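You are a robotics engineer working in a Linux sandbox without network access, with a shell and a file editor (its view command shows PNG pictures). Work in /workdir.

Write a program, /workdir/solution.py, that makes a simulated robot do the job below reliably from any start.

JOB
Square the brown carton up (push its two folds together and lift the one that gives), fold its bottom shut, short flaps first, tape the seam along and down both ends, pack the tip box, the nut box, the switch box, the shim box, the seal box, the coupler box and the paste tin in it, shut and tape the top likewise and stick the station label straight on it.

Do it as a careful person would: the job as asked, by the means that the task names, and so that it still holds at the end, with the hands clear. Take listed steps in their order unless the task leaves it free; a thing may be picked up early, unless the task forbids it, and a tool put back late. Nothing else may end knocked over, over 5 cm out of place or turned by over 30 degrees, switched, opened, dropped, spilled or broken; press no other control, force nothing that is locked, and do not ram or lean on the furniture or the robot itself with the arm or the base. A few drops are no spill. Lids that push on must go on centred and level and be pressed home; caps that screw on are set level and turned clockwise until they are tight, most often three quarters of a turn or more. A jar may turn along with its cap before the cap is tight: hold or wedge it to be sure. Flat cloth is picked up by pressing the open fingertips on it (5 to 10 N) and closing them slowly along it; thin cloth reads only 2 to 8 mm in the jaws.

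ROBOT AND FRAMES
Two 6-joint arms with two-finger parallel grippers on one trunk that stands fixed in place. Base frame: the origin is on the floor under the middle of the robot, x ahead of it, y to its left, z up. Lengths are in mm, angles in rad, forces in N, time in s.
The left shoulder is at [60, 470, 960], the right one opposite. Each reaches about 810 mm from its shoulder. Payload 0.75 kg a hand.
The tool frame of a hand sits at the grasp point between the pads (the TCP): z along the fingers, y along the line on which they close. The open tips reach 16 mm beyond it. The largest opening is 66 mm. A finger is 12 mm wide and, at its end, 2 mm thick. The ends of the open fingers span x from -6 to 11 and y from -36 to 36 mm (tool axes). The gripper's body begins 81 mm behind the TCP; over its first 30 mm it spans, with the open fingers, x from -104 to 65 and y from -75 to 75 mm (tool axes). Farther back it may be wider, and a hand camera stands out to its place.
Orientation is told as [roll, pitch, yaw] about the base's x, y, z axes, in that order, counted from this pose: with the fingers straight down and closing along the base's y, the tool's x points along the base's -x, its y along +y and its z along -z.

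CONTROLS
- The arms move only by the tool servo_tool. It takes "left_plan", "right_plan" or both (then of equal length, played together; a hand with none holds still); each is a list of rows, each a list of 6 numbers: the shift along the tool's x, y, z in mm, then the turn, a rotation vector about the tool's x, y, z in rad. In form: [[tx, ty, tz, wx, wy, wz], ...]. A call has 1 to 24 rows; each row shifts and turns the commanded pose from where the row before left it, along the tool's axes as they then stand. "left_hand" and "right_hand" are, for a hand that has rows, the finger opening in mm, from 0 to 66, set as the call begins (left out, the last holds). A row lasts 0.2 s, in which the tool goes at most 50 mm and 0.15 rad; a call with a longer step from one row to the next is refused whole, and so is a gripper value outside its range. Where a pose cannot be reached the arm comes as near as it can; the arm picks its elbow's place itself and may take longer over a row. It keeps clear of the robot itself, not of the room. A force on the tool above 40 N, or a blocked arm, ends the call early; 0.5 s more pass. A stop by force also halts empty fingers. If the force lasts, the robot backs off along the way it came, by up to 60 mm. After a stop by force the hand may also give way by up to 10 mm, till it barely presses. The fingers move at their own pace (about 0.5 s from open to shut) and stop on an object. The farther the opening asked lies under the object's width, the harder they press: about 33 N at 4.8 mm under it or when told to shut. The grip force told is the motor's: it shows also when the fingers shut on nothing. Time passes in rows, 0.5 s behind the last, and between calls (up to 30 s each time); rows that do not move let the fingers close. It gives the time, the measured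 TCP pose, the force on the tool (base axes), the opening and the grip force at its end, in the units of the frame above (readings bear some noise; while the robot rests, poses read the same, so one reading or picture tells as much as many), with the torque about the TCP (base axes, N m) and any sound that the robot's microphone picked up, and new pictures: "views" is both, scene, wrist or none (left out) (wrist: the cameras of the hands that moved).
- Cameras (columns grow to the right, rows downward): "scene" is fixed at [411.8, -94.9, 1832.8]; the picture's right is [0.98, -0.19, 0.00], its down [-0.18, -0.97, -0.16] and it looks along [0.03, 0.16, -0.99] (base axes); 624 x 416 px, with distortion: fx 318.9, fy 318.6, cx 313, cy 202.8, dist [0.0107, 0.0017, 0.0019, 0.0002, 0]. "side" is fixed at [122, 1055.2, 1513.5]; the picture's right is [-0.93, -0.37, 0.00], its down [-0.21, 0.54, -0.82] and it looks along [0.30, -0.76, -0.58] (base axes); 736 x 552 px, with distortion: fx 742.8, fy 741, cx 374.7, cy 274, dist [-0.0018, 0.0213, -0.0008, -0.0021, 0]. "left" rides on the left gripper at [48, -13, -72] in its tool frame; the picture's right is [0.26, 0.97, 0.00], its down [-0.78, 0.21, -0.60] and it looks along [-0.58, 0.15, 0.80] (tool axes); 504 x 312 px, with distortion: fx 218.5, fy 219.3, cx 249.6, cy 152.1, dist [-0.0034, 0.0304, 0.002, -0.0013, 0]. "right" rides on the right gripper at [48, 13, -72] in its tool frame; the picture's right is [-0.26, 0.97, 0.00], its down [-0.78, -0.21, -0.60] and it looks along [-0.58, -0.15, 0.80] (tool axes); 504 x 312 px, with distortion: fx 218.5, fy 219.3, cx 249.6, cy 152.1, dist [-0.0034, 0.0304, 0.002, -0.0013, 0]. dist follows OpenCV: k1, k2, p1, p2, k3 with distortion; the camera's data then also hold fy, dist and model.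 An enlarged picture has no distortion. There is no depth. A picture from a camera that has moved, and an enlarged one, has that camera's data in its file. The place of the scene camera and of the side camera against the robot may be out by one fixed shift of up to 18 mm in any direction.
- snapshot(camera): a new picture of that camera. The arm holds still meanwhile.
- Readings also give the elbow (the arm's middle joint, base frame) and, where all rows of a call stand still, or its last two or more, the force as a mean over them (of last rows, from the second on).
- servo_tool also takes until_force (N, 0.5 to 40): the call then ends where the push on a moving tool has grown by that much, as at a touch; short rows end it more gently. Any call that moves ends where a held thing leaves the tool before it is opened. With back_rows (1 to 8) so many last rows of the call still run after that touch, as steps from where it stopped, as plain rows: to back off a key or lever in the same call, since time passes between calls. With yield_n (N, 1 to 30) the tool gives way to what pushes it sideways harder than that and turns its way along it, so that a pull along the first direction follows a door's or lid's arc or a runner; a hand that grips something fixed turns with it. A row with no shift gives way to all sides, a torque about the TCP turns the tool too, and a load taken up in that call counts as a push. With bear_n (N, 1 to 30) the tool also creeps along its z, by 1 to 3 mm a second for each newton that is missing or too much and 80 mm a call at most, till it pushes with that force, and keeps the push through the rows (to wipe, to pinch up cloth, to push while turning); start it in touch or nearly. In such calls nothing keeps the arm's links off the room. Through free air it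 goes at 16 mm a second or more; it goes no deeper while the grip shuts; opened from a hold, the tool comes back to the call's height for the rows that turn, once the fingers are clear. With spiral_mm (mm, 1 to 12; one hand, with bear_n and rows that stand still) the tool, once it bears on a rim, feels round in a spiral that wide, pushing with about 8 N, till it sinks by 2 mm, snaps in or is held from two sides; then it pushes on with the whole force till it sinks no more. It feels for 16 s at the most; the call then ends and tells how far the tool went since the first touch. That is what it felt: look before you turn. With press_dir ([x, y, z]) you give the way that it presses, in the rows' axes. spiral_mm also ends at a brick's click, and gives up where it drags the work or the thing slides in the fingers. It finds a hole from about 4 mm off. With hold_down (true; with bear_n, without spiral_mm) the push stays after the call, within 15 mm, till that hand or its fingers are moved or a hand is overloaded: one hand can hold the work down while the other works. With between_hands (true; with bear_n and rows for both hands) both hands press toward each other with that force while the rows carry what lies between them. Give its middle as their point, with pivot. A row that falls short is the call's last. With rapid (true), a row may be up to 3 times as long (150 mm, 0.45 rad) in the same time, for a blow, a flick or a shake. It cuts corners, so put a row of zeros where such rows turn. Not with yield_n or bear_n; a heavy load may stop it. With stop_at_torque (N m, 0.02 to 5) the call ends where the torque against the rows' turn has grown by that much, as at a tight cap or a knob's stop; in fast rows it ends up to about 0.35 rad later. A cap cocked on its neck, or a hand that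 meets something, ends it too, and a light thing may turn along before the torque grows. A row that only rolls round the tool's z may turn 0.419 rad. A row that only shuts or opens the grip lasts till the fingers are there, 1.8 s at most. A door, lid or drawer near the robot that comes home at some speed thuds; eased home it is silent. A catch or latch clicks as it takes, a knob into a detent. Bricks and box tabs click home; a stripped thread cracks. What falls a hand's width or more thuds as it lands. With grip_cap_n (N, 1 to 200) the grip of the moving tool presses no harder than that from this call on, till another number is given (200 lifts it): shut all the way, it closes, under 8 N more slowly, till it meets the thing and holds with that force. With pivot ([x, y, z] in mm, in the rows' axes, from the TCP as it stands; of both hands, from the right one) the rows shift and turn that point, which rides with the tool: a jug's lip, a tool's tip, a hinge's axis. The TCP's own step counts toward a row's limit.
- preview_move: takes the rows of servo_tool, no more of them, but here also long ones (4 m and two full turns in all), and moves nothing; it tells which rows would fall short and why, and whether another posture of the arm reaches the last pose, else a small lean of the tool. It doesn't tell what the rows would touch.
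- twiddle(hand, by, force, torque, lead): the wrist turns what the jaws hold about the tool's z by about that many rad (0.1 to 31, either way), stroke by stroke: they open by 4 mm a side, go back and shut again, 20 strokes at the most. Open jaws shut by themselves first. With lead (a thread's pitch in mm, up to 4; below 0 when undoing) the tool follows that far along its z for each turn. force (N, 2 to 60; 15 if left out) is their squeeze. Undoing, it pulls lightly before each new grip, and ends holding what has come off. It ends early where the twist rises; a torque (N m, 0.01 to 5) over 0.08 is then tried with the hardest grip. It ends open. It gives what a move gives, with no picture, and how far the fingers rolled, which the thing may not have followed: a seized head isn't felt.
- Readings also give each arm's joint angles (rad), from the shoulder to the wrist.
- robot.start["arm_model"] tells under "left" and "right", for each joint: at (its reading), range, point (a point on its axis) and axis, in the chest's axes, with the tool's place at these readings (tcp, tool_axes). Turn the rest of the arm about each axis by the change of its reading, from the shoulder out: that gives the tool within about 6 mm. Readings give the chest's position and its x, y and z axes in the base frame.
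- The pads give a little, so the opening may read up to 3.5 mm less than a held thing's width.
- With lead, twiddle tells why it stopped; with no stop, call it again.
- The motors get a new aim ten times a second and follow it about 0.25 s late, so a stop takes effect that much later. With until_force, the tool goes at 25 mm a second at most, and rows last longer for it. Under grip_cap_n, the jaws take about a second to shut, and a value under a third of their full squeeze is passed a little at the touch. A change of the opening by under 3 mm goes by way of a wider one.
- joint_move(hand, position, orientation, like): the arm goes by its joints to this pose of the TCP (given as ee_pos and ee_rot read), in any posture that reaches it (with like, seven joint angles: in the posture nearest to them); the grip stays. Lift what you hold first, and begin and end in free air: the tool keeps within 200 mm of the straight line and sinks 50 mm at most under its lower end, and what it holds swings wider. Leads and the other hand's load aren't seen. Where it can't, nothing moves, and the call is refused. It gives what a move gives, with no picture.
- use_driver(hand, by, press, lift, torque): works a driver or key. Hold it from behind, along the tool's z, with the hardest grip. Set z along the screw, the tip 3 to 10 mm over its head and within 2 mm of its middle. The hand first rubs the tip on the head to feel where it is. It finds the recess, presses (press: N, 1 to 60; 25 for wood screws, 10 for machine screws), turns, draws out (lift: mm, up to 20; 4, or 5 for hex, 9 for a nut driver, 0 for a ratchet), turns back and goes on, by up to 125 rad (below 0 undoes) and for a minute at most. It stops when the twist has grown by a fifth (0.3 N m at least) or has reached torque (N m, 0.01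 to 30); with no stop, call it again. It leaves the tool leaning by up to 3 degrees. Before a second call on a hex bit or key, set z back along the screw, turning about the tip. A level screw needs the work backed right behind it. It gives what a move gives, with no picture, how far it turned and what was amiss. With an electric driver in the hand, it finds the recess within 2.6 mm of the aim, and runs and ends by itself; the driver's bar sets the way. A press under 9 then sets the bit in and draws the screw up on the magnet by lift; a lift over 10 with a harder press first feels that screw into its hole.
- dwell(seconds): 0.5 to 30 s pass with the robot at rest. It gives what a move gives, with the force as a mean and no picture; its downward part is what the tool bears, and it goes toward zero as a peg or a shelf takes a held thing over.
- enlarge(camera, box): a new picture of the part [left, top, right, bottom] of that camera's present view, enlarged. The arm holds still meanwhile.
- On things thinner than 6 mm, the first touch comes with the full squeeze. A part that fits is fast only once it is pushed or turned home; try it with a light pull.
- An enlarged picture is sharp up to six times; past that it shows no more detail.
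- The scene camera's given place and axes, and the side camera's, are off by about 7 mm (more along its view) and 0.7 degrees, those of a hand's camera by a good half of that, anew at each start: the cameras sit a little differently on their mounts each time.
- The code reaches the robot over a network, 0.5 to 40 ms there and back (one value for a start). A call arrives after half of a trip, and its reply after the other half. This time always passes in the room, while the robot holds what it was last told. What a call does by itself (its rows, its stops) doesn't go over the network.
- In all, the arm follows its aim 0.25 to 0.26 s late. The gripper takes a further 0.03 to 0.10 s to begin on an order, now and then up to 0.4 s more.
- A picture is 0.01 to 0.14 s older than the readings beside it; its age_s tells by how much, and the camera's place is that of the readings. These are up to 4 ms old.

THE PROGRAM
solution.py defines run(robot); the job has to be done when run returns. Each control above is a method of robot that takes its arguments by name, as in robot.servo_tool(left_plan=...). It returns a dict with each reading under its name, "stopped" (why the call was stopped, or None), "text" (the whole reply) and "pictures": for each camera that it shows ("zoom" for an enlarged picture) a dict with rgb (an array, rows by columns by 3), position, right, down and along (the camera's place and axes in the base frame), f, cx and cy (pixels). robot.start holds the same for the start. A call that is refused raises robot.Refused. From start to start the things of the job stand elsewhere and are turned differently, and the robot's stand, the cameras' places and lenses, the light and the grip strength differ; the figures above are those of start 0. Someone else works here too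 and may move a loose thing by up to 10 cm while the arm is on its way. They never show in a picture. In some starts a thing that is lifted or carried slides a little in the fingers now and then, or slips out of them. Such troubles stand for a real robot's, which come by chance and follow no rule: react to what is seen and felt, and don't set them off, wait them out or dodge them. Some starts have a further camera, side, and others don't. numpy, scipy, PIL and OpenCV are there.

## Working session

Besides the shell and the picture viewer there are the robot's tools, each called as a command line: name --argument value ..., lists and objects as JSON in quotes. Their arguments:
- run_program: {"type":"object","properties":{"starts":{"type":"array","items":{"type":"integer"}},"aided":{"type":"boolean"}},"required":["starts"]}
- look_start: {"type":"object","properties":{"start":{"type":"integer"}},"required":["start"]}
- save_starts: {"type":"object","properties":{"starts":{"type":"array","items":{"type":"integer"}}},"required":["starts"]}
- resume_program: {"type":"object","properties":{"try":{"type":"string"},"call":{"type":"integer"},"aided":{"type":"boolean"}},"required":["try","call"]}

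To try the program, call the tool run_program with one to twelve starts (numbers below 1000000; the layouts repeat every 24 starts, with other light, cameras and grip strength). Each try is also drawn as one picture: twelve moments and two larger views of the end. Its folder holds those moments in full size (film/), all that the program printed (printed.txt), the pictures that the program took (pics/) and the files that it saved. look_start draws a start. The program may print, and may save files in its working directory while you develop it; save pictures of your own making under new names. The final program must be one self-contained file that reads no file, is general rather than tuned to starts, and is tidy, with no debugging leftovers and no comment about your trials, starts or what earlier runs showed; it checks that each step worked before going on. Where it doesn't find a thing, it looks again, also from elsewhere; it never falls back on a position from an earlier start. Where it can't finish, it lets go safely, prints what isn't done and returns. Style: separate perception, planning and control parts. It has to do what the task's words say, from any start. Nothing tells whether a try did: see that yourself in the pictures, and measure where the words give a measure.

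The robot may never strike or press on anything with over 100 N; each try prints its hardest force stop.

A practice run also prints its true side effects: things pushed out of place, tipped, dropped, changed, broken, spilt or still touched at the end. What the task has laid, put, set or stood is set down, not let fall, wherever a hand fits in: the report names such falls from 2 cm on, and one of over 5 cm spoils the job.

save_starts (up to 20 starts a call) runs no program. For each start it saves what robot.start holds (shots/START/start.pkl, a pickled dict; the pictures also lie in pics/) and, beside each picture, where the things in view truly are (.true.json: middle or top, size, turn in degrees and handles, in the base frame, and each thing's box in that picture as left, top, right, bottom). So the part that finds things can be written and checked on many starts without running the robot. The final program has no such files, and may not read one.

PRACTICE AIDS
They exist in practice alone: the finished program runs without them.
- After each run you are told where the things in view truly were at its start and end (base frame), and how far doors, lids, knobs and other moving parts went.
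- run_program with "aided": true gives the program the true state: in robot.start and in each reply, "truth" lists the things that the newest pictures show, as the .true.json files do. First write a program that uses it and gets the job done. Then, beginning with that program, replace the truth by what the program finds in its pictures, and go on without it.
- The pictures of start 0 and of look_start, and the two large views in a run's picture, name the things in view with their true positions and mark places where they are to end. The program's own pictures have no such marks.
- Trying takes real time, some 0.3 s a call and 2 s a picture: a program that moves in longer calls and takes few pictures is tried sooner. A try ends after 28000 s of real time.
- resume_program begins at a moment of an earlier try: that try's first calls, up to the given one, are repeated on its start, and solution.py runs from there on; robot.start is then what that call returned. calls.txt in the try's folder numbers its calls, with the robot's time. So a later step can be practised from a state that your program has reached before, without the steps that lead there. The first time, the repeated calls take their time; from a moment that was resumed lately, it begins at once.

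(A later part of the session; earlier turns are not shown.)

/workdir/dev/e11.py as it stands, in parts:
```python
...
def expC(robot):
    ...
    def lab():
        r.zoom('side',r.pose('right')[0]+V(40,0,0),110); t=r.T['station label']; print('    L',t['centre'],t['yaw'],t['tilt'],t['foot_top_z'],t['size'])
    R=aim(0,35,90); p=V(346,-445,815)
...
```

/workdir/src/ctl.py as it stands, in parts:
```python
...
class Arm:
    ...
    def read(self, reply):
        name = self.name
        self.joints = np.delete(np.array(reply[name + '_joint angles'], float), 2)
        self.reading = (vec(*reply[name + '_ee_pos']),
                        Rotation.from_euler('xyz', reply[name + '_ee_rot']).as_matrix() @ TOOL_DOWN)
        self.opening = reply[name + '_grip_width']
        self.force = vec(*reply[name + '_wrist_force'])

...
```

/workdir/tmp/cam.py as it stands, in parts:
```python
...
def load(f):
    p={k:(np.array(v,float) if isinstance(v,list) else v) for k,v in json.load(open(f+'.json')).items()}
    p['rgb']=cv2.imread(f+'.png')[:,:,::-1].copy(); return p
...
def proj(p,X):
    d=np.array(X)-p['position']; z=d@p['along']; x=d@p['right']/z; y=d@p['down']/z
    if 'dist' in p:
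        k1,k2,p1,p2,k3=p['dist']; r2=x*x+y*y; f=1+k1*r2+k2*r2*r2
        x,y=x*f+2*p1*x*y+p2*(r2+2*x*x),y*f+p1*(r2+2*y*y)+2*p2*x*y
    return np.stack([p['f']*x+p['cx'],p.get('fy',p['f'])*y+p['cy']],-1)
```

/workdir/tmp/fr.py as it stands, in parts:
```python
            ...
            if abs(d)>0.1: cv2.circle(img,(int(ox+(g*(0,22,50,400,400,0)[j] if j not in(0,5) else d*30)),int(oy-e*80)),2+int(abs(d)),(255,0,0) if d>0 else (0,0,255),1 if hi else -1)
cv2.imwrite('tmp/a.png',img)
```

```bash
cd /workdir; ls runs/043_start0/pics; cat runs/043_start0/pics/005_zoom.json; cat tmp/cam.py; cat tmp/cal.py
```

```text
000_left.json
000_left.png
000_right.json
000_right.png
000_scene.json
000_scene.png
000_side.json
000_side.png
005_scene.json
005_scene.png
006_zoom.json
006_zoom.png
007_zoom.json
007_zoom.png
008_zoom.json
008_zoom.png
009_zoom.json
009_zoom.png
import json,numpy as np,cv2,pickle
np.set_printoptions(precision=1,suppress=True,linewidth=200)
def load(f):
    p={k:(np.array(v,float) if isinstance(v,list) else v) for k,v in json.load(open(f+'.json')).items()}
    p['rgb']=cv2.imread(f+'.png')[:,:,::-1].copy(); return p
def back(p,u,v,z):
    d=p['along']+p['right']*(u-p['cx'])/p['f']+p['down']*(v-p['cy'])/p.get('fy',p['f'])
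    return p['position']+d*(z-p['position'][2])/d[2]
def proj(p,X):
    d=np.array(X)-p['position']; z=d@p['along']; x=d@p['right']/z; y=d@p['down']/z
    if 'dist' in p:
        k1,k2,p1,p2,k3=p['dist']; r2=x*x+y*y; f=1+k1*r2+k2*r2*r2
        x,y=x*f+2*p1*x*y+p2*(r2+2*x*x),y*f+p1*(r2+2*y*y)+2*p2*x*y
    return np.stack([p['f']*x+p['cx'],p.get('fy',p['f'])*y+p['cy']],-1)
exec(open('dev/kin.py').read()); exec(open('tmp/cam.py').read()); exec(open('dev/truth.py').read())
import glob,sys
from scipy.ndimage import map_coordinates
np.set_printoptions(precision=2)
def panels(c,R,a,ang={}):
    out=[]
    for n,(m,d,o) in wall_frames(a).items():
        long=n in('front','back'); L=120 if long else 85; H=50.5 if long else 47
        out.append((m+o*1.75,np.column_stack([d,o,EZ]),V(L,1.75,H)))
        for sg,k in((1,'t'),(-1,'b')):
            f=ang.get(n[0]+k,0); e=EZ*sg*cosd(f)-o*sind(f)
            out.append((m+o*1.75+EZ*sg*H+43*e,np.column_stack([d,np.cross(d,e),e]),V(L-3,1.75,43)))
    return np.array([c+R@p[0] for p in out]),np.array([R@p[1] for p in out]),np.array([p[2] for p in out])
def hits(B,o,D):
    C,A,H=B; oo=np.einsum('mi,mij->mj',o-C,A); dd=np.einsum('ni,mij->nmj',D,A)
    t1=(-H-oo)/dd; t2=(H-oo)/dd
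    return (np.minimum(t1,t2).max(2)<np.maximum(t1,t2).min(2)).any(1)
def silhouette(B,p,gap=8):
    X=[];T=[]
    for c,A,H in zip(*B):
        for k in(0,2):
            t=np.arange(-H[k]+4,H[k]-3,gap)
            for s1 in(-1,1):
                for s2 in(-1,1):
                    X.append(c+np.outer(t,A[:,k])+s1*H[1]*A[:,1]+s2*H[2-k]*A[:,2-k]); T.append(np.tile(A[:,k],(len(t),1)))
    X=np.vstack(X);T=np.vstack(T); D=X-p['position']
    N=np.cross(D,T); N/=np.linalg.norm(N,axis=1)[:,None]
    a=hits(B,p['position'],D+N*0.2); b=hits(B,p['position'],D-N*0.2)
    k=(a!=b)&(D@p['along']>0.5*np.linalg.norm(D,axis=1)); N[a]*=-1
    return X[k],N[k]
def edges(p,X,N,reach):
    u=proj(p,X); n=proj(p,X+N)-u; t=proj(p,X+np.cross(N,X-p['position'])/300)-u
    m=np.c_[t[:,1],-t[:,0]]; m*=np.sign((m*n).sum(1))[:,None]; n=m/np.linalg.norm(m,axis=1)[:,None]
    s=np.arange(-reach-4,reach+4.1,0.5); P=u[:,None]+n[:,None]*s[None,:,None]
    I=np.stack([map_coordinates(p['rgb'][...,c].astype(float),[P[...,1],P[...,0]],order=1,cval=np.nan) for c in range(3)],-1)
    b=(I[...,0]-I[...,2])/(I.sum(-1)+30); g=b[:,6:-10]-b[:,10:-6]
    ok=(b[:,:-16]>0.1)&(b[:,16:]<0.06)&(I.mean(-1)[:,16:]>60)
    g=np.nan_to_num(g)*ok; k=g.argmax(1); good=g.max(1)>0.06
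    w=np.clip(g-0.5*g.max(1)[:,None],0,None)*(np.abs(np.arange(g.shape[1])-k[:,None])<5)
    d=(w*s[8:-8]).sum(1)/(w.sum(1)+1e-9)
    return X[good],(u+n*d[:,None])[good],n[good]
def grav(h,q):
    p,R,E,W=fk(h,q,True); ms=[((SH[h]+E)/2,0.8,1),((E+W)/2,0.75,2),(W+R@V(-15,0,70),0.8,5)]
    s=SG[h]; A=rexp(EZ*s*q[0]); f=unit(W-E); B=A@rexp(EY*(q[1]+q[2]))@rexp(EZ*s*q[3])
    ax=[(EZ*s,SH[h]),(A@EY,SH[h]),(A@EY,E),(f*s,W),(B@EY,W),(R[:,2]*s,W)]
    return V(*[sum(np.cross(c-o,-EZ*9.81*m)@a/1000 for c,m,k in ms if k>=j) for j,(a,o) in enumerate(ax)])
if __name__=='__main__':
  run=sys.argv[1]; L=pickle.load(open(run+'/log.pkl','rb'))
  T={t['name']:t for e in L for t in e.get('truth',[])}
  c,R,a,ang,res=true_carton(list(T.values())); B=panels(c,R,a); print(c,res)
  for h in SH:
    V_=[]
    for f in sorted(glob.glob(f'{run}/pics/*_{h}.png')):
        p=load(f[:-4]); e=min((e for e in L if 't' in e),key=lambda e:np.linalg.norm(e[h+'_ee_pos']+rpy2R(e[h+'_ee_rot'])@V(48,13*SG[h],-72)-p['position']))
        P=(np.array(e[h+'_ee_pos']),rpy2R(e[h+'_ee_rot'])); q=np.delete(e[h+'_joint angles'],2)
        V_.append((p,P,q,grav(h,q)))
    def hand(v,x):
        p,P,q,g=v; a=fk(h,q); b=fk(h,q+np.radians(x[6:12]+x[12:18]*g+x[18:24]*np.tanh(g/0.03)))
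        return P[0]+b[0]-a[0]+x[24:27]*5,b[1]@a[1].T@P[1]
    def cam(v,x):
        p,P,q,g=v; hp,hR=hand(v,x); M=hR@rexp(np.radians(x[3:6]))@P[1].T
        return {**p,'position':hp+hR@(P[1].T@(p['position']-P[0])+x[:3]*3),**{k:M@p[k] for k in('right','down','along')}}
    x=np.zeros(27)
    for name,free,reaches in(('joint',list(range(12)),(30,15,8,4)),('mount',list(range(6)),(0,)),('joint',list(range(12)),(0,)),('j+base',list(range(12))+[24,25,26],(0,)),('flex',list(range(18)),(0,4)),('all',list(range(27)),(0,4))):
        for reach in reaches:
            if reach: E=[edges(cam(v,x),*silhouette(B,cam(v,x)),reach) for v in V_]
            def full(y): z=np.zeros(27); z[free]=y; return z
            def res(y): return np.concatenate([((proj(cam(v,full(y)),e[0])-e[1])*e[2]).sum(1) for v,e in zip(V_,E)]+[y*0.3])
            s=least_squares(res,x[free],loss='cauchy' if reach else 'soft_l1',f_scale=max(0.7,reach/6)); x=full(s.x)
        print(h,name,'n',len(s.fun),'med %.2f p90 %.2f'%(np.median(np.abs(s.fun)),np.percentile(np.abs(s.fun),90)),'mount',x[:3]*3,x[3:6],'q',x[6:12],*(['flex',x[12:18],'play',x[18:24],'base',x[24:]*5] if len(free)>12 else []))
    d=np.array([np.r_[hand(v,x)[0]-v[1][0],np.degrees(rlog(v[1][1].T@hand(v,x)[1]))] for v in V_]); print('  hand err mean',d.mean(0),'sd',d.std(0))cat: runs/043_start0/pics/005_zoom.json: No such file or directory
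```

```bash
cd /workdir
cat > tmp/lay.py <<'E'
exec(open('tmp/cam.py').read())
o=[]
for i in range(12):
    p=load(f'runs/043_start{i}/pics/006_zoom')
    X,Y=np.meshgrid(np.arange(900,150,-2.5),np.arange(600,-640,-2.5),indexing='ij')
    uv=proj(p,np.stack([X,Y,X*0+745],-1)).astype('f4'); im=cv2.remap(p['rgb'],uv[...,0],uv[...,1],cv2.INTER_LINEAR)[...,::-1].copy()
    cv2.putText(im,str(i),(5,20),0,0.7,(0,255,255),2); o.append(im)
    T=pickle.load(open(f'runs/043_start{i}/things.pkl','rb'))
    print(i,[(k,T[k]['centre'],T[k]['yaw'])+((T[k]['size'],T[k]['tilt'],T[k]['foot_top_z']) if i==0 else ()) for k in T if not any(w in k for w in('box','flap','wall','tin','inside','carton','station'))])
cv2.imwrite('tmp/a.png',np.vstack([np.hstack(o[i:i+3]) for i in range(0,12,3)]))
E
python3 tmp/lay.py
```

```text
0 []
1 [('label feeder', [353.0, -474.0, 777.0], -126.0), ('red tape gun', [422.0, -289.0, 769.0], -9.0)]
2 [('label feeder', [521.0, -444.0, 777.0], -77.0)]
3 [('label feeder', [429.0, -463.0, 777.0], -101.0)]
4 [('label feeder', [441.0, -456.0, 777.0], -77.0)]
5 [('label feeder', [351.0, -464.0, 777.0], -120.0)]
6 [('red tape gun', [413.0, -278.0, 769.0], 5.0), ('label feeder', [358.0, -480.0, 777.0], -114.0)]
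7 [('label feeder', [390.0, -494.0, 777.0], -106.0), ('red tape gun', [438.0, -319.0, 769.0], 8.0)]
8 [('label feeder', [538.0, -475.0, 777.0], -119.0), ('red tape gun', [457.0, -313.0, 769.0], -5.0)]
9 [('label feeder', [423.0, -489.0, 777.0], -76.0)]
10 [('label feeder', [350.0, -484.0, 777.0], -122.0), ('red tape gun', [403.0, -313.0, 769.0], 5.0)]
11 [('label feeder', [446.0, -465.0, 777.0], -103.0)]
```

View /workdir/tmp/a.png

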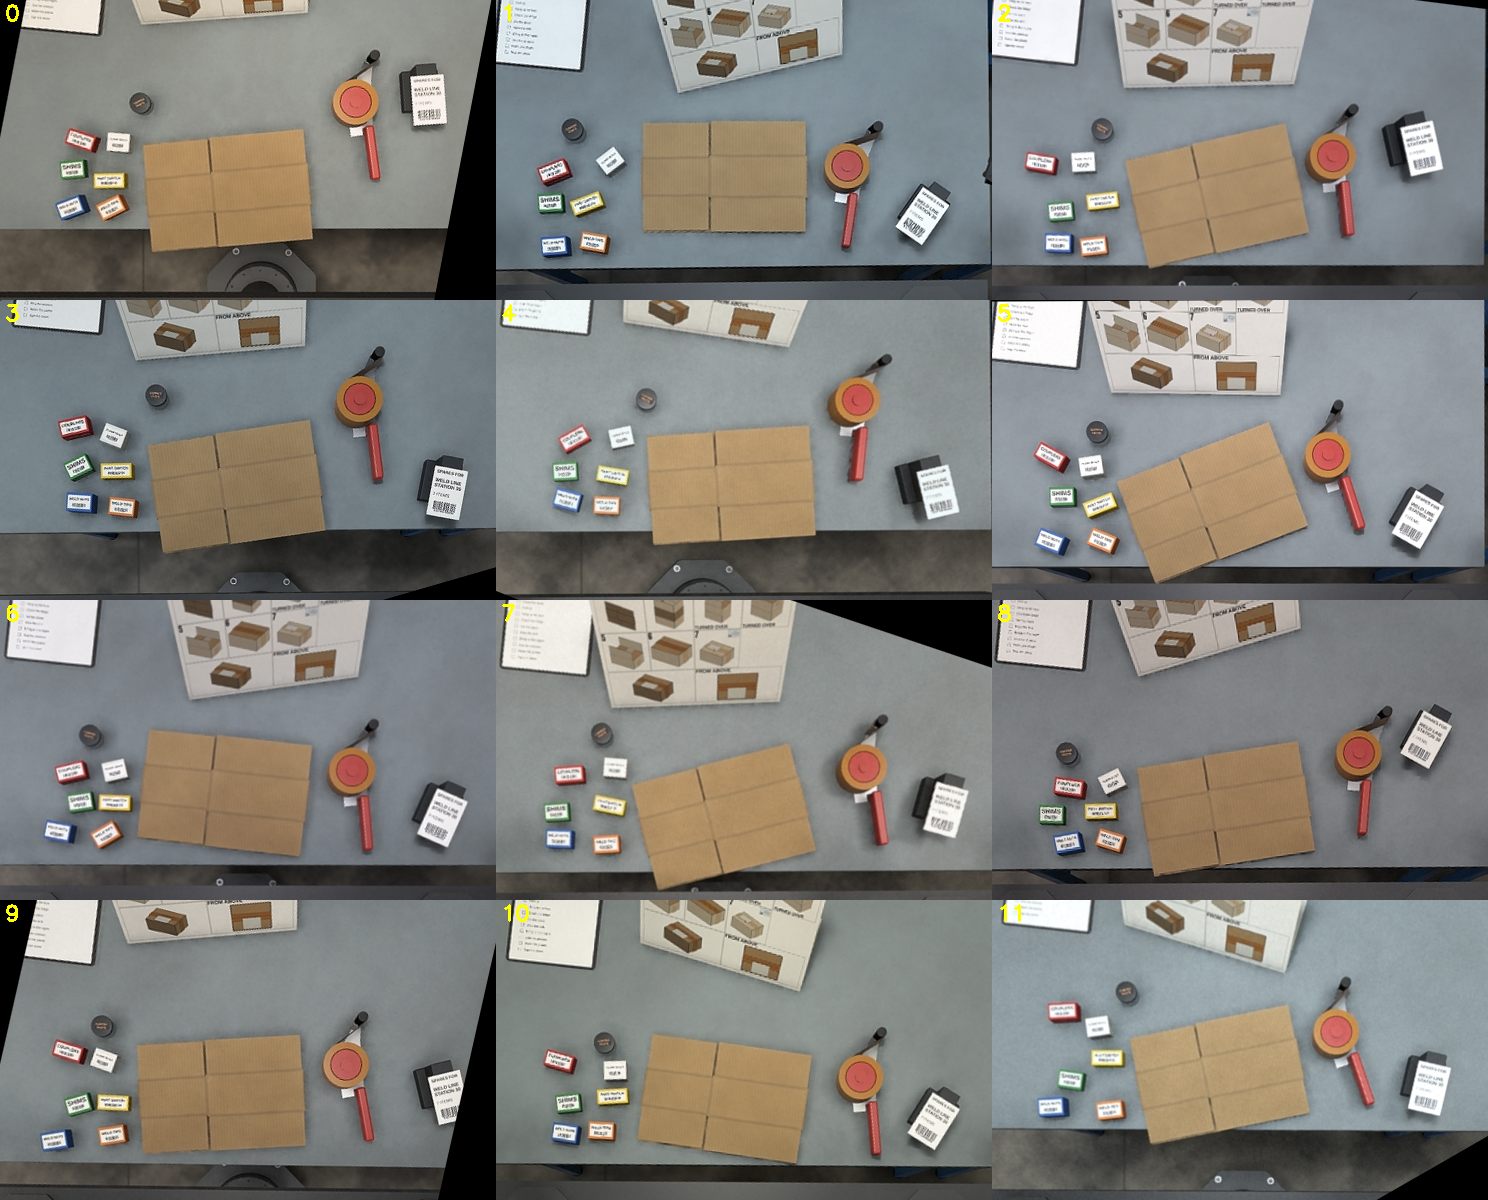

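```bash
cd /workdir
cat > tmp/g1.py <<'E'
exec(open('tmp/cam.py').read())
rows=[]
for i in (0,4,8,9):
    p=load(f'runs/043_start{i}/pics/007_zoom'); T=pickle.load(open(f'runs/043_start{i}/things.pkl','rb')); o=[]
    for n in ('tip box','nut box','switch box','shim box','seal box','coupler box','paste tin'):
        t=T[n]; a=np.radians(t['yaw']); X,Y=np.meshgrid(np.arange(-55,55,.5),np.arange(50,-50,-.5))
        P=np.stack([t['centre'][0]+X*np.cos(a)-Y*np.sin(a),t['centre'][1]+X*np.sin(a)+Y*np.cos(a),X*0+t['foot_top_z'][1]],-1)
        uv=proj(p,P).astype('f4'); o.append(cv2.remap(p['rgb'],uv[...,0],uv[...,1],cv2.INTER_CUBIC)[...,::-1])
    rows.append(np.hstack(o))
p=load('runs/043_start6/pics/009_zoom'); T=pickle.load(open(f'runs/043_start6/things.pkl','rb')); o=[]
for n,z,w in(('red tape gun',795,190),('station label',815,95),('label feeder',760,100)):
    t=T[n]; print(t); a=np.radians(t['yaw']); X,Y=np.meshgrid(np.arange(-w,w,.5),np.arange(110,-110,-.5))
    P=np.stack([t['centre'][0]+X*np.cos(a)-Y*np.sin(a),t['centre'][1]+X*np.sin(a)+Y*np.cos(a),X*0+z],-1)
    uv=proj(p,P).astype('f4'); o.append(cv2.remap(p['rgb'],uv[...,0],uv[...,1],cv2.INTER_CUBIC)[...,::-1])
rows.append(np.hstack(o)); print(p['position'])
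cv2.imwrite('tmp/a.png',np.vstack(rows))
E
python3 tmp/g1.py; cat runs/043_start6/pics/009_zoom.json; cat runs/043_start6/pics/005_scene.json
```

```text
{'name': 'red tape gun', 'centre': [413.0, -278.0, 769.0], 'size': [307.0, 125.0, 58.0], 'yaw': 5.0, 'tilt': 0, 'foot_top_z': [740.0, 798.0], 'handles': [[322.0, -304.0, 769.0]]}
{'name': 'station label', 'centre': [334.0, -469.0, 815.0], 'size': [76.0, 114.0, 0.0], 'yaw': -114.0, 'tilt': 0, 'foot_top_z': [814.0, 816.0]}
{'name': 'label feeder', 'centre': [358.0, -480.0, 777.0], 'size': [90.0, 118.0, 75.0], 'yaw': -114.0, 'tilt': 0, 'foot_top_z': [740.0, 815.0]}
[ 189.9  -25.5 1847.6]
{"position": [189.9, -25.5, 1847.6], "right": [-0.0808, -0.9967, 0.0], "down": [-0.9833, 0.0797, -0.1636], "along": [0.163, -0.0132, -0.9865], "f": 897.6, "cx": 51.2, "cy": 316.5, "age_s": 0.023}{"position": [189.9, -25.5, 1847.6], "right": [-0.0808, -0.9967, 0.0], "down": [-0.9833, 0.0797, -0.1636], "along": [0.163, -0.0132, -0.9865], "f": 453.8, "cx": 313.0, "cy": 202.8, "fy": 453.4, "dist": [0.0107, 0.0017, 0.0019, 0.0002, 0], "model": "radial", "age_s": 0.03}
```

View /workdir/tmp/a.png

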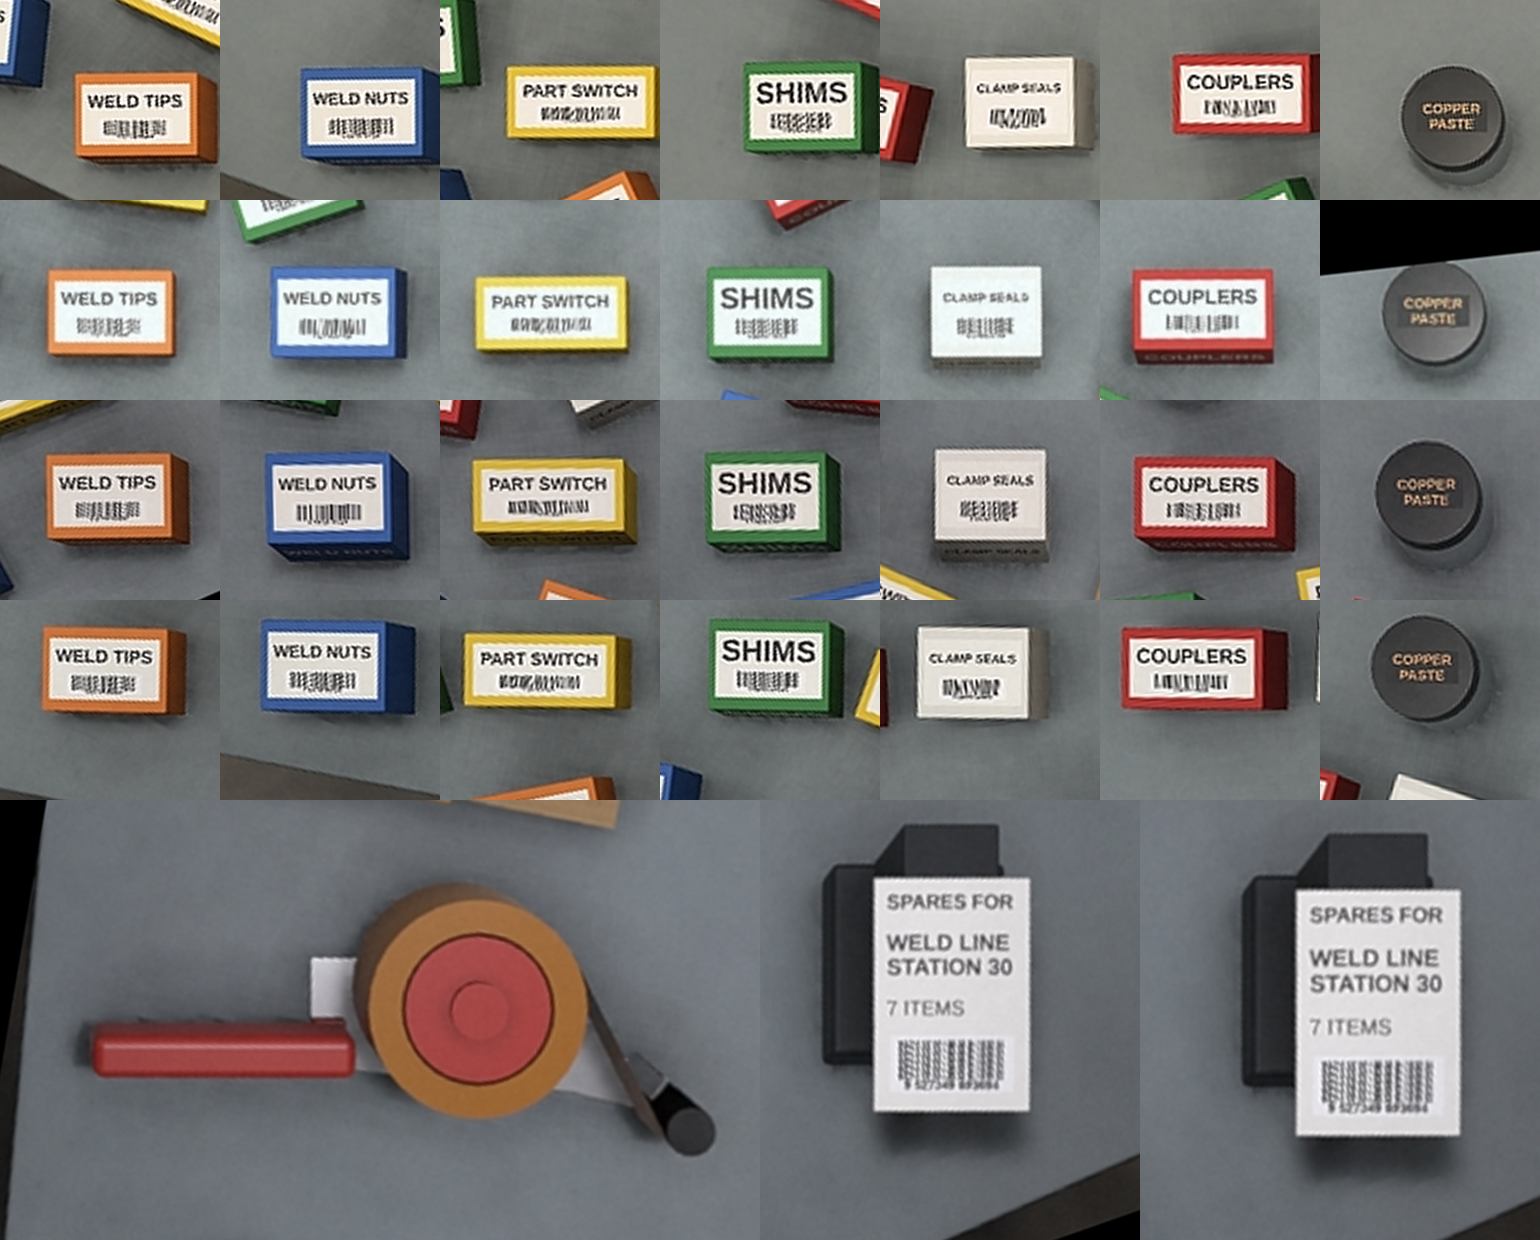

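```bash
cd /workdir && ls && wc -l src/* dev/*
```

```text
dev
dry
lg
lgg
mk
mx
pics
runs
sh
shots
solution.py
src
start0
tmp
  204 src/ctl.py
   96 src/geo.py
   83 dev/dbg.py
   16 dev/e1.py
   32 dev/e10.py
   74 dev/e11.py
   57 dev/e12.py
   74 dev/e13.py
   48 dev/e14.py
   12 dev/e15.py
   35 dev/e16.py
   14 dev/e17.py
   42 dev/e18.py
   31 dev/e19.py
   34 dev/e2.py
   19 dev/e20.py
   11 dev/e21.py
   29 dev/e22.py
   23 dev/e23.py
   28 dev/e24.py
   20 dev/e25.py
   28 dev/e26.py
    7 dev/e27.py
   20 dev/e3.py
   18 dev/e4.py
   21 dev/e5.py
   35 dev/e6.py
   38 dev/e7.py
   24 dev/e8.py
   15 dev/e9.py
   72 dev/kin.py
   43 dev/lib0.py
   70 dev/rob.py
   30 dev/truth.py
 1403 total
```

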